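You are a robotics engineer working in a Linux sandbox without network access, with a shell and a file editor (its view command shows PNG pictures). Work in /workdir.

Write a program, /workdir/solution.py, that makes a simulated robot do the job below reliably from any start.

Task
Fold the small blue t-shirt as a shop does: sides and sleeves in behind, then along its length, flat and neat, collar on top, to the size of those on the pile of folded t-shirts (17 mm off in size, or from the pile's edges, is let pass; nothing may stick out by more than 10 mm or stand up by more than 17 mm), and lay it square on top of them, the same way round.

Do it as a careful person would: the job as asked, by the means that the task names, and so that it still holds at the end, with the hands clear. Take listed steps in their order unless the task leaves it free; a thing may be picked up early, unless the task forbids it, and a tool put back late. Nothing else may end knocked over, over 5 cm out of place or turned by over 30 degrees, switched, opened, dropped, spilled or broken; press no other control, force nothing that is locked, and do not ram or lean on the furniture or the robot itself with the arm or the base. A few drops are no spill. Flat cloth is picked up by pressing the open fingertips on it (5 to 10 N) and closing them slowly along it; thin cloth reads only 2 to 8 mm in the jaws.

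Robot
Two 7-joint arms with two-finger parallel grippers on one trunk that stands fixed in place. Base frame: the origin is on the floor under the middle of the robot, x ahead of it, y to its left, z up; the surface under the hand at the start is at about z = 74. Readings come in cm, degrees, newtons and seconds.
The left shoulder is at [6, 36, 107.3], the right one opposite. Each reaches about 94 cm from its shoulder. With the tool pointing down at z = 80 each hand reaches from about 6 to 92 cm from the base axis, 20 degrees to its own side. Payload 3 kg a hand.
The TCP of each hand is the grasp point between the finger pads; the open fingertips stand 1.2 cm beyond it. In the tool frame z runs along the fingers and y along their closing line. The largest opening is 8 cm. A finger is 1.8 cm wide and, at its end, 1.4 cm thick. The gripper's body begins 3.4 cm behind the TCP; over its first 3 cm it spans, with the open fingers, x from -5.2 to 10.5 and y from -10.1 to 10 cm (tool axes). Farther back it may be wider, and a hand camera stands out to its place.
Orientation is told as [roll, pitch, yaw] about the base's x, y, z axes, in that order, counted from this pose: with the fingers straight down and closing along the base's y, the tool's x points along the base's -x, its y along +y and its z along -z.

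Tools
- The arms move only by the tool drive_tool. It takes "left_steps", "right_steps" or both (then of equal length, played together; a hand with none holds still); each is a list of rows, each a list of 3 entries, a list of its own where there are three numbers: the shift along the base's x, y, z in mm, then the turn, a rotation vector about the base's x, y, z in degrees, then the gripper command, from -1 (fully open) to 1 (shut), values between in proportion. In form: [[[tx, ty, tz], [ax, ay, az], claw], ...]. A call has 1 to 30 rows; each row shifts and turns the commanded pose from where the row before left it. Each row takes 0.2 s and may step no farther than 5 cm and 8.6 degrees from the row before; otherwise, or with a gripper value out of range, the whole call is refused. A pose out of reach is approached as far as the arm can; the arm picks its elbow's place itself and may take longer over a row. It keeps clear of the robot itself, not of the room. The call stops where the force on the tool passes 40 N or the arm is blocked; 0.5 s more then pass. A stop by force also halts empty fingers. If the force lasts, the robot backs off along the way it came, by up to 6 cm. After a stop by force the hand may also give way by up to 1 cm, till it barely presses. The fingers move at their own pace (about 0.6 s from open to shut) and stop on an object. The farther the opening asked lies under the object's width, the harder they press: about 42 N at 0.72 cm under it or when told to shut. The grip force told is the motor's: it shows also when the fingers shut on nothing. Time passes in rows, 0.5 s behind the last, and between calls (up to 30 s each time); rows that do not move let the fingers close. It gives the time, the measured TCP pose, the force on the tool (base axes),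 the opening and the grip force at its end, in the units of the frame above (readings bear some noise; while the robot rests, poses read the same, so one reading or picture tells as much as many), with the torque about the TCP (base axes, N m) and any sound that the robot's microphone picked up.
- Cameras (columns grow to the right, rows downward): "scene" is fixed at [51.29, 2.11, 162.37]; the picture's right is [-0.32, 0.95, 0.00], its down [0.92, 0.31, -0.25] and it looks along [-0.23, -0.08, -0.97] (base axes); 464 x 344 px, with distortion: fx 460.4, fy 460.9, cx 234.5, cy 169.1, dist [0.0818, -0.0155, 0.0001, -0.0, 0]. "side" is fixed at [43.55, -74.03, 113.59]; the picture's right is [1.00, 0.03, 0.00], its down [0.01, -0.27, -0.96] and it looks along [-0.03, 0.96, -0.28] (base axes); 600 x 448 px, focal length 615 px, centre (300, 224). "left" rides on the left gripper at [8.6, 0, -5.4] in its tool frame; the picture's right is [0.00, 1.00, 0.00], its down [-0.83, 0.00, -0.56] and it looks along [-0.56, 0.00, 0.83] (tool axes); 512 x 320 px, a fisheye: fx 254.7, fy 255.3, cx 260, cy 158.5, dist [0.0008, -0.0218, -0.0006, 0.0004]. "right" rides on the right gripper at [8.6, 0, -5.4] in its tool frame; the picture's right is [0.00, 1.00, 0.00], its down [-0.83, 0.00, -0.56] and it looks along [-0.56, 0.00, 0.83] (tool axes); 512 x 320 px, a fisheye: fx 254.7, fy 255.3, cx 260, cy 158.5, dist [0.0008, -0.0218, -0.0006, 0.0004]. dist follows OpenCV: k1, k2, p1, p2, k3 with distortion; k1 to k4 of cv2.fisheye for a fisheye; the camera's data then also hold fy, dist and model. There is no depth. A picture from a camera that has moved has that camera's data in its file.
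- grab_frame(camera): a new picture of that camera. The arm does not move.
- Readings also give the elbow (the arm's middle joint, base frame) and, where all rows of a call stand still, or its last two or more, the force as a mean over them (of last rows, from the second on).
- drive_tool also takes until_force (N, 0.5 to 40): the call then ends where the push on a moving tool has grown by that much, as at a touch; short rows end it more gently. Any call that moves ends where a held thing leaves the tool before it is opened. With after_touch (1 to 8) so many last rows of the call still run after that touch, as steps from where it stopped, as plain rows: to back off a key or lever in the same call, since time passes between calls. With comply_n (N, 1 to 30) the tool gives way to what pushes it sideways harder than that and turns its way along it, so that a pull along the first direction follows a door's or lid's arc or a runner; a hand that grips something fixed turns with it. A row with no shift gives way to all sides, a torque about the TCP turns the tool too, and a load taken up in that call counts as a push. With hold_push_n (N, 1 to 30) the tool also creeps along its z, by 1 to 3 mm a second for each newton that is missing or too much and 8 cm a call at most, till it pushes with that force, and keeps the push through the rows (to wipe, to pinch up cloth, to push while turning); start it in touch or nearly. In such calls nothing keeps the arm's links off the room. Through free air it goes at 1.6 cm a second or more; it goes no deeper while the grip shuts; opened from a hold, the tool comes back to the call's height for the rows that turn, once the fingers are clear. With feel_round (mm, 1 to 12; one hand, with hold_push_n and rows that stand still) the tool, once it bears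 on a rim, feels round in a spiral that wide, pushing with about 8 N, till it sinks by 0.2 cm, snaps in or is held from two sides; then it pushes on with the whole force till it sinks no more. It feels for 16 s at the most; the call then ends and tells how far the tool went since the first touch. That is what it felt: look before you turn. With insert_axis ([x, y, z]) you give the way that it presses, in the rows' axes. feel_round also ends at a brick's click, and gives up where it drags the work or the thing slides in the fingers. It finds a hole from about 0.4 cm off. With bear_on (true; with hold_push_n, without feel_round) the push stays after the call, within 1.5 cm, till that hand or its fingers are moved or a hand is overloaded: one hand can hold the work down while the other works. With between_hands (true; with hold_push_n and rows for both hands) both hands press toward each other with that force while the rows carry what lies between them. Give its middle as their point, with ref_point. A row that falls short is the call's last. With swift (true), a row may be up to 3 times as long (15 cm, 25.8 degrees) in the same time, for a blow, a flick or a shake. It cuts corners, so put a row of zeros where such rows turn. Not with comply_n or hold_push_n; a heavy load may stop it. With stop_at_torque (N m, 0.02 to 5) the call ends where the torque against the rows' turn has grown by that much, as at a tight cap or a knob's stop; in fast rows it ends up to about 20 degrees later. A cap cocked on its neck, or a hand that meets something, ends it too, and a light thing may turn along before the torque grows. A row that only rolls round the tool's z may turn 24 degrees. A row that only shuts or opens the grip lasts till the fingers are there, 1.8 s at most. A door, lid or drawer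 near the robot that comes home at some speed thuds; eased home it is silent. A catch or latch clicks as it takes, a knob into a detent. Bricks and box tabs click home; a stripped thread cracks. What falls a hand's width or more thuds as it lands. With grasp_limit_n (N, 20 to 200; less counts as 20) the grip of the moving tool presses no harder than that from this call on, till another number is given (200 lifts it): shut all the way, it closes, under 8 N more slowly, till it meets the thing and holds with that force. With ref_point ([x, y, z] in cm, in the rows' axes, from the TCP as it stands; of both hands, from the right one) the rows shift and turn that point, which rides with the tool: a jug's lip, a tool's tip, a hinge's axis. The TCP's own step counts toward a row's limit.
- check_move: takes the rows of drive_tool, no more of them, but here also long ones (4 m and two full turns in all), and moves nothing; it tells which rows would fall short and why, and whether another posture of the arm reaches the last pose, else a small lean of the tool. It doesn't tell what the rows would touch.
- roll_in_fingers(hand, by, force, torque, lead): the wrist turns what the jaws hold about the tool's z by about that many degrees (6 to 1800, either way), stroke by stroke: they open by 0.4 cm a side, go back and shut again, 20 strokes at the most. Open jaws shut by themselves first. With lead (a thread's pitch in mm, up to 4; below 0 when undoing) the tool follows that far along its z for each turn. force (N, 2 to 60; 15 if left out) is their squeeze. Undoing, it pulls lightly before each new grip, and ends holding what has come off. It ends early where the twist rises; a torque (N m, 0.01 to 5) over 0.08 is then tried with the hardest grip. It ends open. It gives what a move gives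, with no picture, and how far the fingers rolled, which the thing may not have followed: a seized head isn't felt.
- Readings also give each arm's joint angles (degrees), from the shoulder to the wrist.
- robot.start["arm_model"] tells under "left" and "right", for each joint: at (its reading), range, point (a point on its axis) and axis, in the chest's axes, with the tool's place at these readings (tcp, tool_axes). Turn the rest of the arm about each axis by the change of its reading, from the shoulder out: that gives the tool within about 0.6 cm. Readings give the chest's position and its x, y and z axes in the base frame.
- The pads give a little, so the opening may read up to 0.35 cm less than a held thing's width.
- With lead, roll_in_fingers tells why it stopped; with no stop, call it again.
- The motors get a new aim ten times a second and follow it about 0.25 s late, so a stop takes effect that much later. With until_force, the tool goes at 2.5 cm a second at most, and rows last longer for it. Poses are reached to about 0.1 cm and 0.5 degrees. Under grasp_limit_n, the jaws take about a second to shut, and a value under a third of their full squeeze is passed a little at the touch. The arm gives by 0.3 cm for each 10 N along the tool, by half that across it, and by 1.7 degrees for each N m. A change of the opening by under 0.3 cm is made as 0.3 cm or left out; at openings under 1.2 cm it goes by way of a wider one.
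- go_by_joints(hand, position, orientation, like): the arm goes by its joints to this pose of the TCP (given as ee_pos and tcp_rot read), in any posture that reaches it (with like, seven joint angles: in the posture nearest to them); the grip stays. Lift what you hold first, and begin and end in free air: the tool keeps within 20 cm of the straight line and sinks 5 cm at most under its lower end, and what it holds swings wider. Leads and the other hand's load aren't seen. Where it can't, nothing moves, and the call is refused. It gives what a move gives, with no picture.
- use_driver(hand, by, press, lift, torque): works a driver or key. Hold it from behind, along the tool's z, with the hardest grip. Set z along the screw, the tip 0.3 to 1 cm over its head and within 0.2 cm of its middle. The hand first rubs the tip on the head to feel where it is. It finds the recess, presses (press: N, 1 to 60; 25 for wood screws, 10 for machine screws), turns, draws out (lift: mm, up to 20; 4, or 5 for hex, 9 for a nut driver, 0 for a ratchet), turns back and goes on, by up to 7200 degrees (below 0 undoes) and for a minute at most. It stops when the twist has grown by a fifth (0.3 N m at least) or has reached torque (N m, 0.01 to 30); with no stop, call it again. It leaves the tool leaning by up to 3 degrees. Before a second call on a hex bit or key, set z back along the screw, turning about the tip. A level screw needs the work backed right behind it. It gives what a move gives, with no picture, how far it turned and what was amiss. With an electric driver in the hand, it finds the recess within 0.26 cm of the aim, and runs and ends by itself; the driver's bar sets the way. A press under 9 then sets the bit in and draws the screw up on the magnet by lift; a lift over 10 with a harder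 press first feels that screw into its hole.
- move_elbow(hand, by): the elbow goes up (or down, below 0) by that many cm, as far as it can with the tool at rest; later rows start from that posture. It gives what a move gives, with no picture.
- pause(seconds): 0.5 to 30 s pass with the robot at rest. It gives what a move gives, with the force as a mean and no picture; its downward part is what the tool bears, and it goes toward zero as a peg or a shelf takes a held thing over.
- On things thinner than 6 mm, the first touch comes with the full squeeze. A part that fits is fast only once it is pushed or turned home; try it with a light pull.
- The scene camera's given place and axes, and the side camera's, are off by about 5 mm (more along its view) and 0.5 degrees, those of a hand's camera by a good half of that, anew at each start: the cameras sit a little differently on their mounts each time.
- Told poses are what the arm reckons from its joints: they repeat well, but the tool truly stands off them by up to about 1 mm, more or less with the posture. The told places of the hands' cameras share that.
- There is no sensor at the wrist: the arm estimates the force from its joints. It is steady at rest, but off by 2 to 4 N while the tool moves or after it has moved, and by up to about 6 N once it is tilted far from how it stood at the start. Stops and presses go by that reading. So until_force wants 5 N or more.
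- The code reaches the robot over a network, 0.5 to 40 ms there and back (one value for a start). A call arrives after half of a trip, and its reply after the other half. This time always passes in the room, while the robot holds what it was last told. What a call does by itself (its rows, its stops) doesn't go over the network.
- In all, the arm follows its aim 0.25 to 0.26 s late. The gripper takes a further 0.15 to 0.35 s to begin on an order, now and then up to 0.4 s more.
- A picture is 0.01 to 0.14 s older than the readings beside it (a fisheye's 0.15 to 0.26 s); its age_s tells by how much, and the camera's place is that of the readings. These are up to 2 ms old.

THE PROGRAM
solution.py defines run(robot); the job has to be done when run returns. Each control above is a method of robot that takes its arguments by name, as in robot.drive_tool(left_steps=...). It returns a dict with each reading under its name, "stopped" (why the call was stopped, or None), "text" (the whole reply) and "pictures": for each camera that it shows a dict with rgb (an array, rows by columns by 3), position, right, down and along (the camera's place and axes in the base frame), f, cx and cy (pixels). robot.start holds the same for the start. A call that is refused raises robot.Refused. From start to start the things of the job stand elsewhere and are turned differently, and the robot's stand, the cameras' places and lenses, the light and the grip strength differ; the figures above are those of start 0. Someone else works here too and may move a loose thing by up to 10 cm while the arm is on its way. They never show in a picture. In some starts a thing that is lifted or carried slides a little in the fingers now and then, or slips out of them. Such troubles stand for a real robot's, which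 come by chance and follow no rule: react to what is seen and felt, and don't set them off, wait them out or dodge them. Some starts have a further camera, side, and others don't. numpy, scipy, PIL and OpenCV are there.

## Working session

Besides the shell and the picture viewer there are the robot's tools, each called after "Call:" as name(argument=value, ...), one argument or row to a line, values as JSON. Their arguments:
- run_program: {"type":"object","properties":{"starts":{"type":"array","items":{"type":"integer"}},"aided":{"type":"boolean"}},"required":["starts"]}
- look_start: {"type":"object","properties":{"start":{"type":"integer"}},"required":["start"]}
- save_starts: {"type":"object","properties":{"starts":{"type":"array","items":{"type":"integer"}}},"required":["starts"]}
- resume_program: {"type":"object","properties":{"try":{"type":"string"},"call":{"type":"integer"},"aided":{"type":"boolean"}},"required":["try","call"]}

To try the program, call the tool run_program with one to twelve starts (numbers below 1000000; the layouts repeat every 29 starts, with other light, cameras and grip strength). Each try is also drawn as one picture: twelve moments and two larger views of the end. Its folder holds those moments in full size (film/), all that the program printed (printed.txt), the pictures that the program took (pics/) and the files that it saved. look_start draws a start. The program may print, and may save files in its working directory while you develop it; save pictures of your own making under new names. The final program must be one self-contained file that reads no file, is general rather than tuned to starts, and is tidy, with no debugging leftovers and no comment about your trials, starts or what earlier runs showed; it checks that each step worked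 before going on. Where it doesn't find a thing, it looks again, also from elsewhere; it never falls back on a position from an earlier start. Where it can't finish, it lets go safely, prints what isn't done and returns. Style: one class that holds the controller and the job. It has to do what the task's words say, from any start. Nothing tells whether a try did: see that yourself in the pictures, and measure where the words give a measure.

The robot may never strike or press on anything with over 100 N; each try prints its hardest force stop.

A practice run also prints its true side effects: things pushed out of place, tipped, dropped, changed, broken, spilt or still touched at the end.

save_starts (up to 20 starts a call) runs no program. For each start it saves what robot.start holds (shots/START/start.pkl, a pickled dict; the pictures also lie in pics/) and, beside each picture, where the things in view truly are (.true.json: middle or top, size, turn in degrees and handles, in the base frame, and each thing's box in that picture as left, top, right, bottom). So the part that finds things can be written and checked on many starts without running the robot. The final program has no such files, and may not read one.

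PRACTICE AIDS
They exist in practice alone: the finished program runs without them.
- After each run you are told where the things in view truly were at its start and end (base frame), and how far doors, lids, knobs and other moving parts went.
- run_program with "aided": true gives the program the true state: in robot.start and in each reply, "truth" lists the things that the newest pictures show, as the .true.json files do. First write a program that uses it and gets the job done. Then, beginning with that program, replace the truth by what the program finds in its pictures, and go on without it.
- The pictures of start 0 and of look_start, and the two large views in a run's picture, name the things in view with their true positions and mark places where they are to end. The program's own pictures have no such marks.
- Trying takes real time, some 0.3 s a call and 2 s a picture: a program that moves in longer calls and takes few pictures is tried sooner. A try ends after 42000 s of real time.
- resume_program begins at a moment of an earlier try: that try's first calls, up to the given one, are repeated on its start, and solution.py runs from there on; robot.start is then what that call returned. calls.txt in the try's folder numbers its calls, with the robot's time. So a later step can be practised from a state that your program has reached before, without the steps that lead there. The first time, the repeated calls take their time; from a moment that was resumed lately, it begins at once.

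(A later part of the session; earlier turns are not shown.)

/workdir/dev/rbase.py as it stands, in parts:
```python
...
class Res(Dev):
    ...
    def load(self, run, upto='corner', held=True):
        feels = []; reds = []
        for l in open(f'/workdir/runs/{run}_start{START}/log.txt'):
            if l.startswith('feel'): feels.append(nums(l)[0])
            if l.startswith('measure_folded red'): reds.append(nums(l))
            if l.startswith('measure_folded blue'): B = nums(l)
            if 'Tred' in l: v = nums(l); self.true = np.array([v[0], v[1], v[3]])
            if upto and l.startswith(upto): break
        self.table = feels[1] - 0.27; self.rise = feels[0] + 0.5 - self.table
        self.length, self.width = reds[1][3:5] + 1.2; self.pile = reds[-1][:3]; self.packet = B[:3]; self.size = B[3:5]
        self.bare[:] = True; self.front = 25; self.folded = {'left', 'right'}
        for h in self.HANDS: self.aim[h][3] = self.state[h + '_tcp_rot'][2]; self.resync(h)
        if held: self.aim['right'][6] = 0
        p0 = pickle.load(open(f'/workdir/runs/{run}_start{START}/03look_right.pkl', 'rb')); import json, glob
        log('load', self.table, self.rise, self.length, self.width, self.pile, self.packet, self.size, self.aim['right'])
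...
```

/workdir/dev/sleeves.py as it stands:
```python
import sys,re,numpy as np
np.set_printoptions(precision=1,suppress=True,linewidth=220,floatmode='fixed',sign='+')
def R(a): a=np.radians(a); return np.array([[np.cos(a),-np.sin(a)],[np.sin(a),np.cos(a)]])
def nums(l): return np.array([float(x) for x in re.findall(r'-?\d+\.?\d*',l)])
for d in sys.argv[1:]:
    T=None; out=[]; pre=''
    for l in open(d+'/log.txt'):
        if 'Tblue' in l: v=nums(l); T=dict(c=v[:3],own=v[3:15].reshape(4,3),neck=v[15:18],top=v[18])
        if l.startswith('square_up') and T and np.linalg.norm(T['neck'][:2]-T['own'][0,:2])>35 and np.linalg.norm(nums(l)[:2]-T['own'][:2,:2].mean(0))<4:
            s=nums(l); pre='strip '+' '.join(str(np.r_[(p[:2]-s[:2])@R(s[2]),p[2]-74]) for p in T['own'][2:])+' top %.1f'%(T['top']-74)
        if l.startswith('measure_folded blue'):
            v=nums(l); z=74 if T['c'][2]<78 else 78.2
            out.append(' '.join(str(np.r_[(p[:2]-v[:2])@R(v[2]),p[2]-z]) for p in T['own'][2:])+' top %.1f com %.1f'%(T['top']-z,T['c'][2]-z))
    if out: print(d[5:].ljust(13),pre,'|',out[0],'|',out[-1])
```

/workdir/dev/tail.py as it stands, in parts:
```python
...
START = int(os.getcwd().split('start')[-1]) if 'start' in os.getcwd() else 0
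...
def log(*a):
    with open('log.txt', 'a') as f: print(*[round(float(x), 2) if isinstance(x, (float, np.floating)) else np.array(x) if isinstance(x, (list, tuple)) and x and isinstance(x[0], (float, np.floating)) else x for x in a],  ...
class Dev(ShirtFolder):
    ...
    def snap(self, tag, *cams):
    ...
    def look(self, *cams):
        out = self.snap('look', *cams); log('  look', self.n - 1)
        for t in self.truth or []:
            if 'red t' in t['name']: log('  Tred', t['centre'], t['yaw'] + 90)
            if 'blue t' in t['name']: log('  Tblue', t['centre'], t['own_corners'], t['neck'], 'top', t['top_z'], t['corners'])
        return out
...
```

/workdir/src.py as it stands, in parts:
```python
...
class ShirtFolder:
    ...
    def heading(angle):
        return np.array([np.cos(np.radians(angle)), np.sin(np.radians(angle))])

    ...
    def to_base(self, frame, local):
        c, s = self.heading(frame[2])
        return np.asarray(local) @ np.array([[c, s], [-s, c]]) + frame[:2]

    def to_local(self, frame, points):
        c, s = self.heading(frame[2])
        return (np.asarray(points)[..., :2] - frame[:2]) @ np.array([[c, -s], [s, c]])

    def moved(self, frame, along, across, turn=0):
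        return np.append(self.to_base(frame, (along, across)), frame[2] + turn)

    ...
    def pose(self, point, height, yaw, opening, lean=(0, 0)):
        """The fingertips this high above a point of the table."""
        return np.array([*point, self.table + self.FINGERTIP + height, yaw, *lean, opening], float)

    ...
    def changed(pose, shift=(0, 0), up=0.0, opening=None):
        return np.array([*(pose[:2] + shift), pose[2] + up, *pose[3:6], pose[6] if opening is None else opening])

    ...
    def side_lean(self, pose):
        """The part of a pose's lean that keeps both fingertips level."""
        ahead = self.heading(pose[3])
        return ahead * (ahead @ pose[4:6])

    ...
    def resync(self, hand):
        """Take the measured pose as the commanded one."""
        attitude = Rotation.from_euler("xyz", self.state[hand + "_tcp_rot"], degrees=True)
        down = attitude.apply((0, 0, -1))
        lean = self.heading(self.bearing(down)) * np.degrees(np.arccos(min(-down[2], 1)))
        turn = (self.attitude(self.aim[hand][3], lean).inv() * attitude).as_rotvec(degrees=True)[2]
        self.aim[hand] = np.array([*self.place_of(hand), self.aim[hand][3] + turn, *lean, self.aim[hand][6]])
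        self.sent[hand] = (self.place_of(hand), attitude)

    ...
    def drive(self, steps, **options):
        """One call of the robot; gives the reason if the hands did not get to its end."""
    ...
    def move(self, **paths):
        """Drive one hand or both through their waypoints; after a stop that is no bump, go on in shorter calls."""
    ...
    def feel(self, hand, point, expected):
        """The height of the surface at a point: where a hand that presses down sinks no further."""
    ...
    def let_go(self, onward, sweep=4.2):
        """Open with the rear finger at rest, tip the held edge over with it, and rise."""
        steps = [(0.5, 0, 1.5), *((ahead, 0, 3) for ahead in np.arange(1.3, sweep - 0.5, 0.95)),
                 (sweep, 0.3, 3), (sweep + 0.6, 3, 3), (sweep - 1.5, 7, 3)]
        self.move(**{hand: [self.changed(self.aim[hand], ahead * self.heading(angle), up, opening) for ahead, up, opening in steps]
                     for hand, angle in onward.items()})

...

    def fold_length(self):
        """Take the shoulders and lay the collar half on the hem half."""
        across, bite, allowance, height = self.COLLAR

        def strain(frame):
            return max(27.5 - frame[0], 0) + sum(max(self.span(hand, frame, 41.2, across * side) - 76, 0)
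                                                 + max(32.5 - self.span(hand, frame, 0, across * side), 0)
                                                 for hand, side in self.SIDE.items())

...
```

View /workdir/runs/029_start158/film.png

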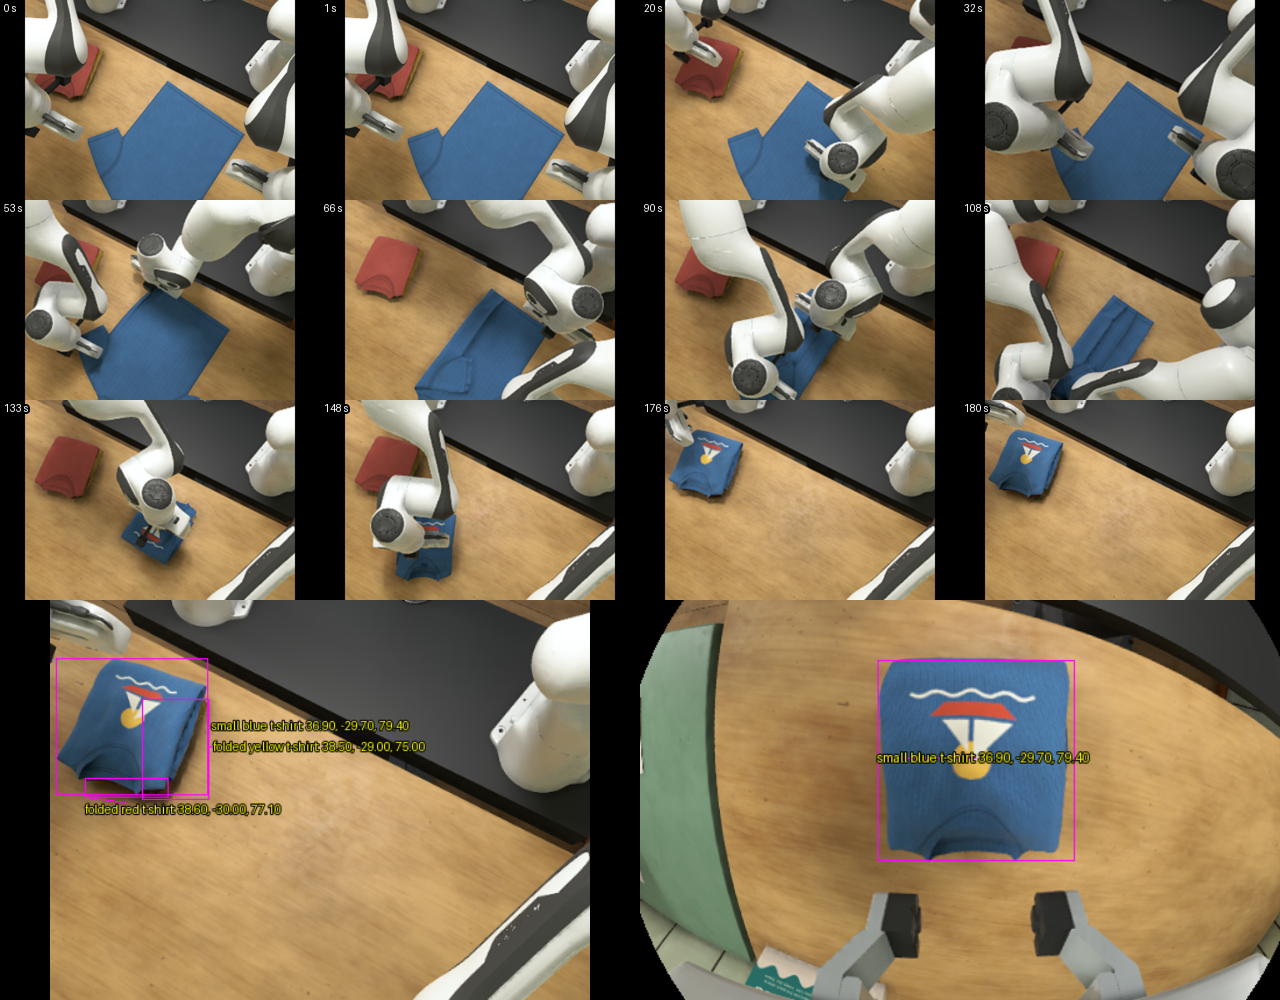

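View /tmp/m.png

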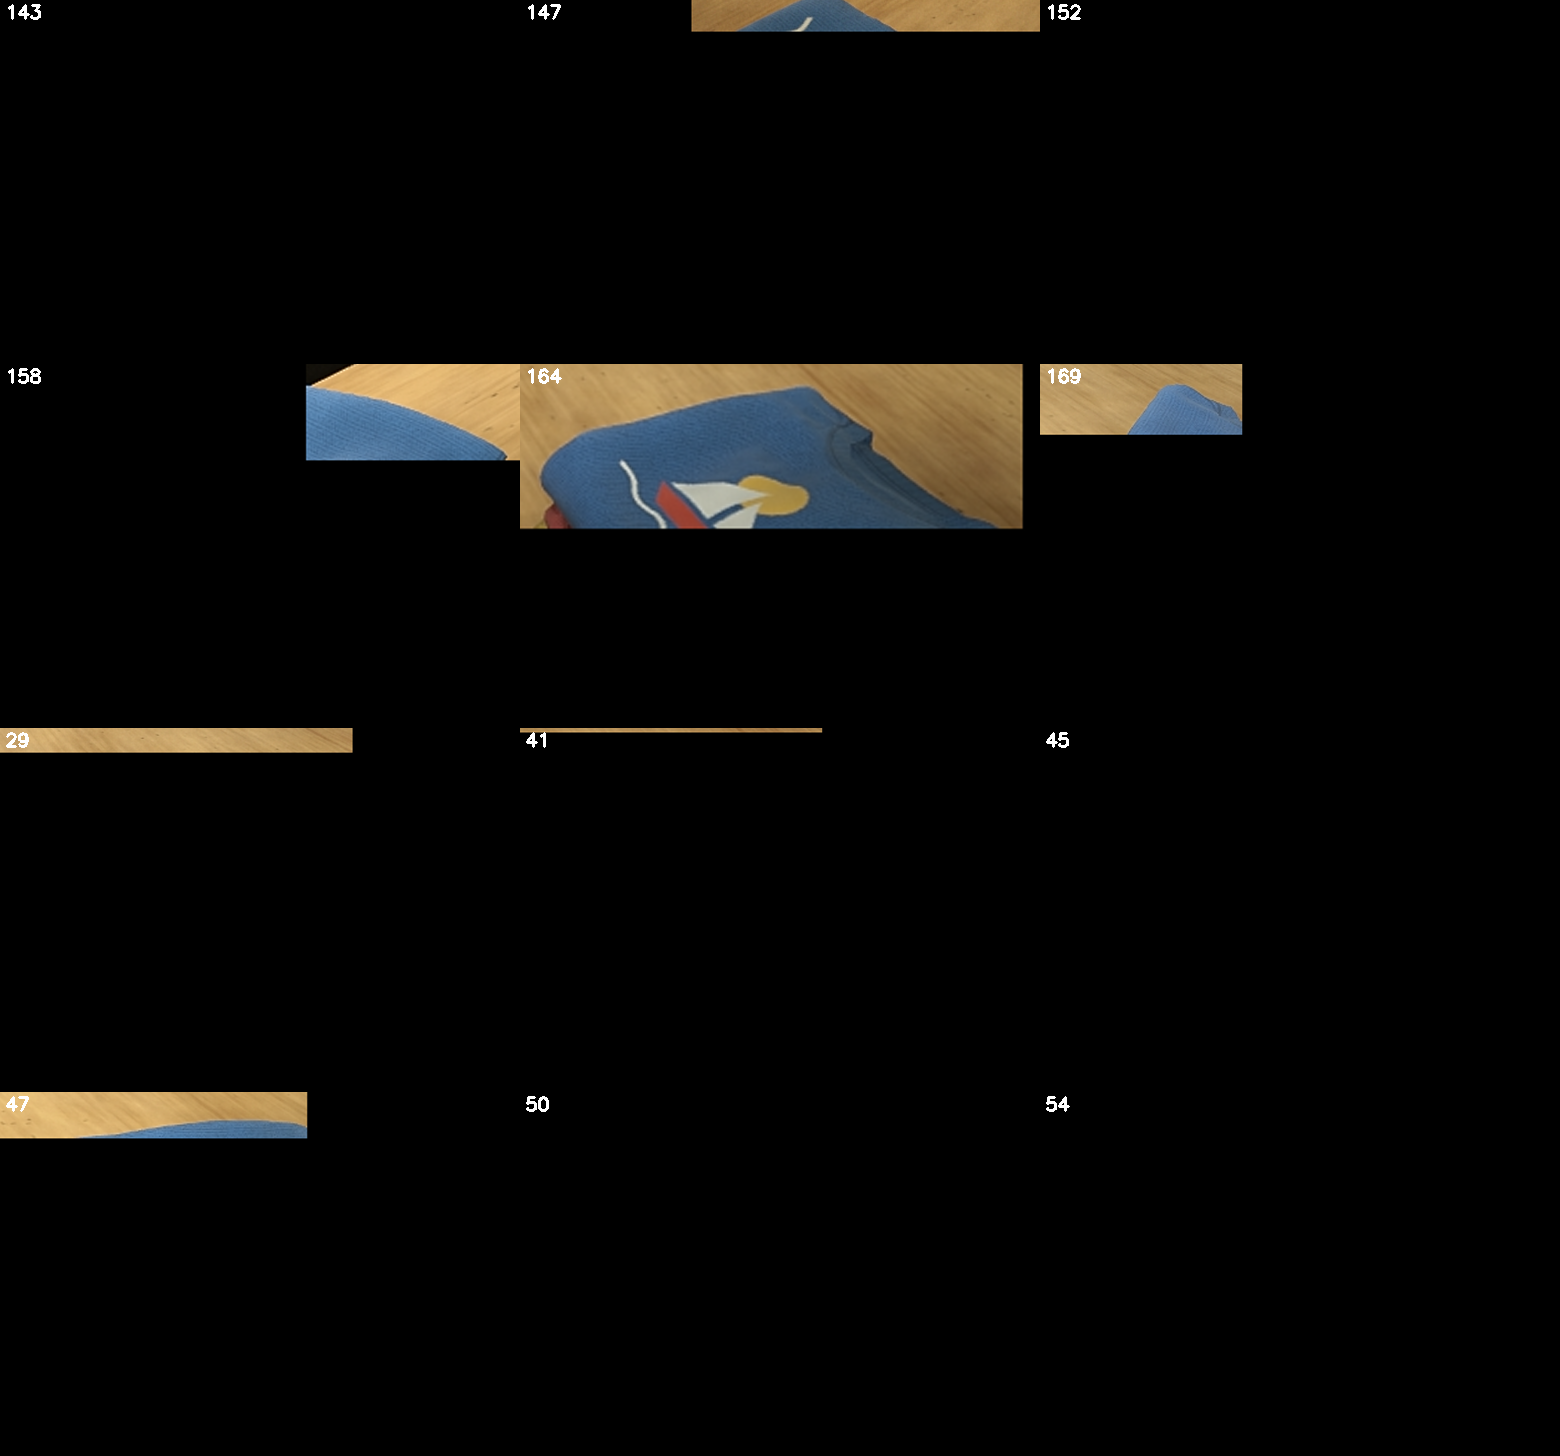

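```bash
cd /workdir; grep -E ' (9[0-9]|10[0-9]|11[0-9])\.[0-9] s' runs/029_start158/calls.txt
cat > dev/x9.py <<'E'
def prep(s):
    feels = []; reds = []
    for l in open(f'/workdir/runs/029_start{START}/log.txt'):
        if l.startswith('feel'): feels.append(nums(l)[0])
        if l.startswith('measure_folded red'): reds.append(nums(l))
        if l.startswith('square_up'): strip = nums(l)[:3]
        if l.startswith('fold_length'): break
    s.table = feels[1] - 0.27; s.rise = feels[0] + 0.5 - s.table; s.length, s.width = reds[1][3:5] + 1.2; s.pile = reds[-1][:3]
    s.shirt = strip; s.bare[:] = True; s.front = 25; s.folded = {'left', 'right'}
    for h in s.HANDS: s.aim[h][3] = s.state[h + '_tcp_rot'][2]; s.resync(h); s.aim[h][6] = 0
def report(s, tag, *cams):
    s.snap(tag, *(cams or ('side',)))
    for t in s.truth or []:
        if 'blue t' in t['name']:
            f = lambda p: np.column_stack([s.to_local(s.shirt, np.array(p)), np.array(p)[:, 2] - 74]).round(1)
            log('R', tag, 'slv', f(t['own_corners'][2:]).ravel(), 'hem', f(t['own_corners'][:2]).ravel(), 'neck', f([t['neck']])[0], 'com', f([t['centre']])[0], 'top', t['top_z'] - 74, 'cor', f(t['corners'])[:, :2].ravel())
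def swing(s, parts, watch=False, **options):
    # parts: lists of (share of the way 0..1, height in radii), one call each
    across, bite, allowance, height = s.COLLAR
    s.shirt = s.moved(s.shirt, 0, -s.PULL_SHEAR, np.degrees(s.PULL_SHEAR / 40)); crease = s.LENGTH - s.length - allowance
    begin = {h: (s.to_local(s.shirt, s.aim[h]), s.aim[h][3], s.side_lean(s.aim[h])) for h in s.HANDS}
    for k, part in enumerate(parts):
        paths = {}
        for h, (local, yaw, lean) in begin.items():
            r = local[0] - crease
            paths[h] = [s.pose(s.to_base(s.shirt, (local[0] - 2 * r * u, local[1])), max(v * r, 0) + 0.3 + (height - 0.3) * u, yaw, 0, lean) for u, v in part]
        if options and k == len(parts) - 1: s.drive(paths, **options)
        else: s.move(**paths)
        if watch: report(s, 'w%d' % k, 'side', 'left')
    s.let_go(dict.fromkeys(s.HANDS, s.shirt[2] + 180))
    s.move(**{hand: [s.changed(s.aim[hand], 12 * s.heading(s.shirt[2]) + (0, 6 * side), 10)] for hand, side in s.SIDE.items()})
    report(s, 'end', 'side', 'right')
ARC = [((1 - np.cos(np.pi * t)) / 2, 0.88 * np.sin(np.pi * t)) for t in np.linspace(0, 1, 15)]
E
cat > dev/v.py <<'E'
def go(s):
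    prep(s); report(s, 'pinch'); swing(s, [ARC[1:3], ARC[3:6], ARC[6:8], ARC[8:10], ARC[10:11], ARC[11:12], ARC[12:13], ARC[13:]], watch=True)
E
cat src.py dev/tail.py dev/rbase.py dev/x9.py dev/v.py > solution.py; python -c "import solution"
```

```text
62 93.5 s drive_tool
63 97.9 s drive_tool
64 97.9 s grab_frame
65 98.0 s grab_frame
66 100.9 s drive_tool
67 107.7 s drive_tool
68 109.1 s drive_tool
69 110.8 s drive_tool
70 112.8 s drive_tool
71 114.8 s drive_tool
72 117.1 s drive_tool
```

Call:
resume_program(
  try="029_start158",
  call=67,
  aided=true,
)

```text
start 158: the program ran to its end; ended at 123 s after 29 calls; force stops 1, the hardest at 51 N; side effects: none; picture: runs/030_start158/film.png
truly, at the start (base frame, cm): small blue t-shirt middle [50.2, 17.1, 74.2], its own corners (two of the hem, then the upper outer ends) [[25.0, 3.8, 74.2], [29.6, 36.8, 74.2], [65.0, 40.5, 74.3], [58.1, -9.5, 74.3]], the middle of its top edge [70.3, 14.3, 74.2], 100% lying open; folded red t-shirt middle [38.6, -29.9, 77.1], turned -79.0 degrees; folded yellow t-shirt middle [38.5, -29.0, 75.0], turned -82.0 degrees
truly, at the end (base frame, cm): small blue t-shirt middle [41.4, 9.5, 75.4], its own corners (two of the hem, then the upper outer ends) [[33.9, 8.4, 74.9], [34.5, 12.6, 75.1], [39.1, 8.8, 76.1], [37.7, 3.2, 75.1]], the middle of its top edge [30.2, 10.1, 75.0], 28% lying open; folded red t-shirt middle [38.6, -30.0, 77.1], turned -79.0 degrees; folded yellow t-shirt middle [38.5, -29.0, 75.0], turned -82.0 degrees
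```

```bash
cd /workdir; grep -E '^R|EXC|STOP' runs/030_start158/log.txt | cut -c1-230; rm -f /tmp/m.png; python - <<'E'
import glob,cv2,numpy as np
fs=sorted(glob.glob('/workdir/runs/030_start158/0*_side.png')); print(len(fs))
ims=[cv2.imread(f) for f in fs[1:10]]
cv2.imwrite('/tmp/m.png',np.vstack([np.hstack(ims[i:i+3]) for i in range(0,9,3)]))
E
```

```text
R pinch slv [34.6 -5.   1.7 34.3  4.5  0.9] hem [ 1.7 -2.3  1.4  1.8  1.9  1.6] neck [40.9 -0.5  0.4] com [23.7 -0.3  0.6] top 2.4 cor [39.9 -9.3 39.8  8.5  1.4  8.8  0.9 -8.6]
R w0 slv [33.6 -4.5  3.1 34.4  4.8  2.4] hem [ 1.7 -1.6  1.4  1.9  2.6  1.6] neck [38.6 -0.5  6.5] com [23.6  0.1  1.5] top 9.2 cor [37.9 -8.6 37.9  8.8  1.5  9.5  0.8 -7.9]
R w1 slv [24.8 -2.   7.8 28.5  4.7  9.2] hem [ 1.7 -1.6  1.4  1.9  2.6  1.6] neck [29.9 -0.5 14.6] com [20.9  0.3  4.4] top 17.3 cor [29.3 -8.7 29.1  8.8  1.5  9.5  0.8 -7.9]
R w2 slv [19.5 -0.5  8.3 13.9 -6.7  6.8] hem [ 1.7 -1.6  1.4  1.9  2.6  1.6] neck [22.  -0.4 16.6] com [17.1 -0.   5.3] top 19.3 cor [23.8 -9.2 23.6  9.1  1.5  9.5  0.8 -7.9]
R w3 slv [13.3 -0.9  7.4  8.  -6.2  4.9] hem [ 1.7 -1.6  1.4  1.9  2.6  1.6] neck [14.  -0.5 15.4] com [13.   0.1  4.9] top 18.1 cor [21.2 -9.1 20.8  9.6  1.5  9.5  0.8 -7.9]
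R w4 slv [ 9.1 -2.2  6.1  6.5 -6.   2.8] hem [ 1.7 -1.6  1.4  1.9  2.6  1.6] neck [10.4 -0.4 13.6] com [11.6 -0.1  4.2] top 16.3 cor [20.8 -9.1 20.1  9.3  1.5  9.5  0.8 -8. ]
R w5 slv [ 7.9 -1.6  3.9  5.9 -6.4  1.4] hem [ 1.7 -1.6  1.4  1.9  2.6  1.6] neck [ 7.4 -0.4 11.2] com [10.4  0.1  3.3] top 13.9 cor [20.1 -9.1 19.2  9.4  1.5  9.5  0.8 -8. ]
R w6 slv [ 7.2 -0.9  2.3  5.9 -6.5  1.2] hem [ 1.7 -1.7  1.4  1.9  2.6  1.6] neck [ 5.2 -0.5  8.3] com [9.8 0.  2.4] top 10.9 cor [19.5 -9.1 19.   9.5  1.5  9.4  0.8 -8. ]
R w7 slv [ 6.9 -0.9  1.9  6.  -6.6  0.9] hem [ 1.7 -1.9  0.7  2.1  2.7  0.7] neck [ 3.6 -0.5  2.5] com [ 9.4 -0.   1.3] top 3.9 cor [19.5 -9.2 18.8  9.3  1.8  9.3  2.5 -9.2]
R end slv [ 7.1 -0.8  2.1  6.1 -6.5  1.1] hem [ 1.9 -1.6  0.9  2.2  2.6  1.1] neck [-1.9 -0.2  1. ] com [9.3 0.1 1.4] top 4.2 cor [19.6 -9.2 18.9  9.4 -1.9  8.5 -1.3 -8.5]
10
```

View /tmp/m.png

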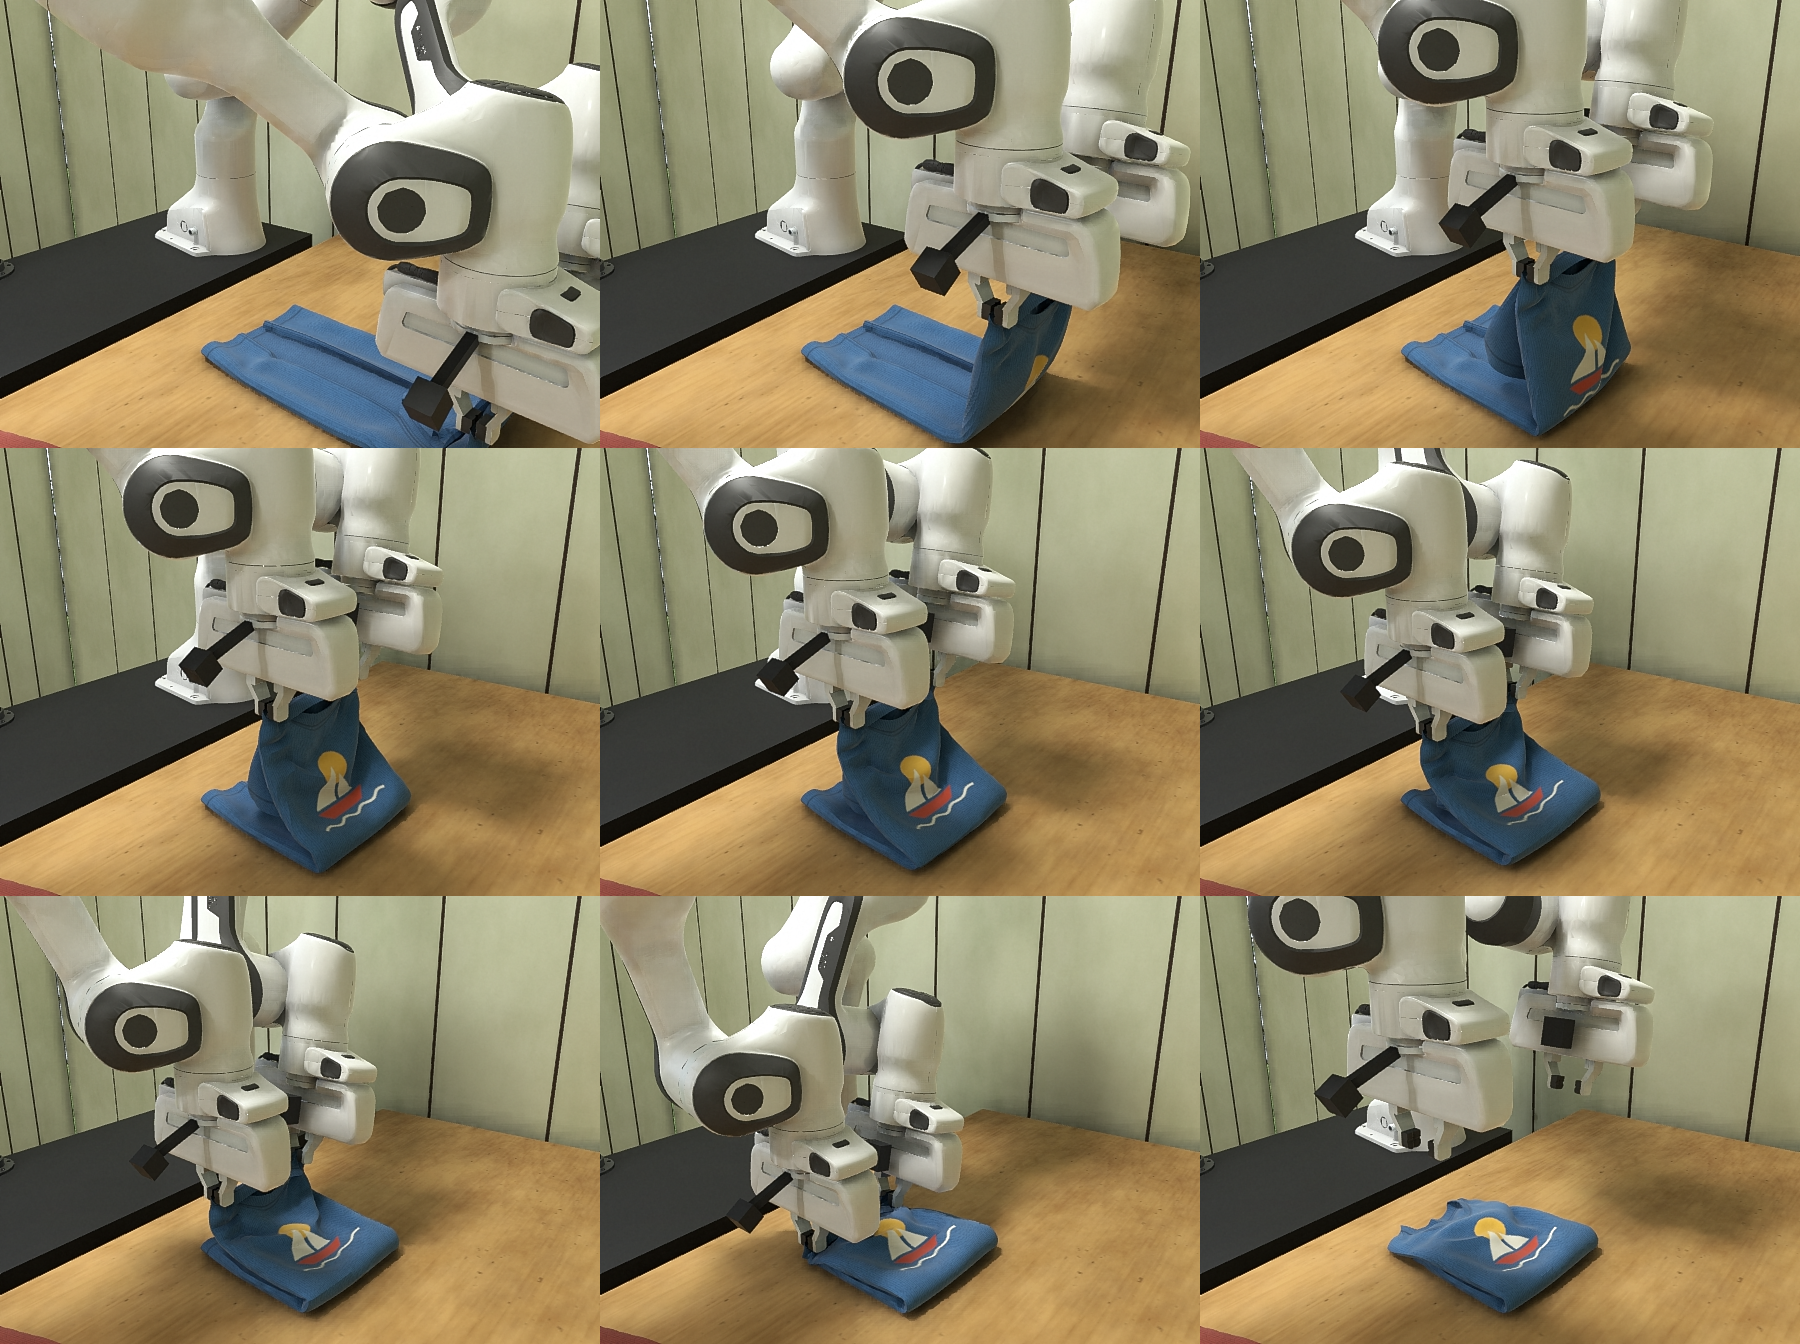

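```bash
cd /workdir; cat > dev/v.py <<'E'
def go(s):
    prep(s); H = 0.40
    P = [(u, H * min(1, np.sqrt(u / 0.16), np.sqrt((1 - u) / 0.2))) for u in (0.015, 0.05, 0.11, 0.18, 0.26, 0.34, 0.42, 0.5, 0.58, 0.66, 0.74, 0.82, 0.89, 0.95, 0.985, 1)]
    swing(s, [P[:2], P[2:5], P[5:7], P[7:9], P[9:11], P[11:]], watch=True)
E
cat src.py dev/tail.py dev/rbase.py dev/x9.py dev/v.py > solution.py; python -c "import solution"; cat > dev/watch.sh <<'E'
cd /workdir; d=$(ls -d runs/* | tail -1); echo $d; grep -E '^R|EXC|STOP' $d/log.txt | cut -c1-230; rm -f /tmp/m.png
python - $d <<'P'
import glob,cv2,sys,numpy as np
ims=[cv2.imread(f)[120:,100:520] for f in sorted(glob.glob(sys.argv[1]+'/[0-9]*_side.png'))]
ims+=[cv2.resize(cv2.imread(f)[:,51:461],(420,328)) for f in sorted(glob.glob(sys.argv[1]+'/[0-9]*end_right.png'))]
while len(ims)%4: ims.append(ims[0]*0)
cv2.imwrite('/tmp/m.png',np.vstack([np.hstack(ims[i:i+4]) for i in range(0,len(ims),4)]))
P
E
```

```text
(no output)
```

Call:
resume_program(
  try="029_start158",
  call=67,
  aided=true,
)

```text
start 158: the program ran to its end; ended at 121 s after 22 calls; force stops 0; side effects: none; picture: runs/031_start158/film.png
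truly, at the start (base frame, cm): small blue t-shirt middle [50.2, 17.1, 74.2], its own corners (two of the hem, then the upper outer ends) [[25.0, 3.8, 74.2], [29.6, 36.8, 74.2], [65.0, 40.5, 74.3], [58.1, -9.5, 74.3]], the middle of its top edge [70.3, 14.3, 74.2], 100% lying open; folded red t-shirt middle [38.6, -29.9, 77.1], turned -79.0 degrees; folded yellow t-shirt middle [38.5, -29.0, 75.0], turned -82.0 degrees
truly, at the end (base frame, cm): small blue t-shirt middle [41.3, 9.5, 75.2], its own corners (two of the hem, then the upper outer ends) [[32.0, 8.5, 75.0], [32.7, 13.0, 74.9], [37.5, 4.7, 74.9], [39.0, 14.5, 75.5]], the middle of its top edge [30.3, 10.0, 74.5], 27% lying open; folded red t-shirt middle [38.6, -30.0, 77.1], turned -79.0 degrees; folded yellow t-shirt middle [38.5, -29.0, 75.0], turned -82.0 degrees
```

```bash
sh /workdir/dev/watch.sh
```

```text
runs/031_start158
R w0 slv [34.  -4.8  2.1 34.4  4.6  0.8] hem [ 1.7 -1.6  1.4  1.9  2.6  1.6] neck [38.5 -0.5  3.6] com [23.4  0.1  0.9] top 6.2 cor [37.9 -8.6 37.8  8.8  1.5  9.5  0.8 -7.9]
R w1 slv [29.2 -4.8  2.6 31.6  4.7  3.1] hem [ 1.7 -1.6  1.4  1.9  2.6  1.6] neck [30.8 -0.5  7.3] com [22.   0.1  1.7] top 9.9 cor [31.6 -9.6 32.1  8.7  1.5  9.5  0.8 -7.9]
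R w2 slv [23.7 -5.   2.6 25.4  4.9  3.1] hem [ 1.7 -1.6  1.4  1.9  2.6  1.6] neck [24.9 -0.5  7.5] com [20.1  0.   2. ] top 10.2 cor [29.2 -9.4 28.8  8.9  1.5  9.5  0.8 -7.9]
R w3 slv [17.2 -4.8  2.6 19.2  5.   3.2] hem [ 1.7 -1.6  1.4  1.9  2.6  1.6] neck [19.  -0.5  7.8] com [17.4  0.   2.1] top 10.5 cor [26.1 -9.4 25.9  9.   1.5  9.5  0.8 -7.9]
R w4 slv [11.6 -4.8  2.9 13.3  5.   3.5] hem [ 1.7 -1.6  1.4  1.9  2.7  1.5] neck [13.1 -0.5  8.1] com [14.3  0.1  2.3] top 10.8 cor [23.3 -9.3 22.5  9.3  1.5  9.5  0.8 -7.9]
R w5 slv [ 6.  -5.1  0.8  6.7  4.8  1.5] hem [ 0.3 -1.6  1.3  0.7  2.9  1.1] neck [ 3.6 -0.5  2.1] com [ 9.5 -0.   1.1] top 3.8 cor [19.1 -9.4 18.6  9.1  0.4  9.4 -0.1 -8.4]
R end slv [ 5.8 -5.   0.9  6.5  4.9  1.5] hem [ 0.  -1.7  1.   0.4  2.9  0.9] neck [-1.8 -0.3  0.5] com [9.2 0.1 1.2] top 3.4 cor [19.  -9.2 18.3  9.2 -1.6  8.6 -0.6 -8.7]
```

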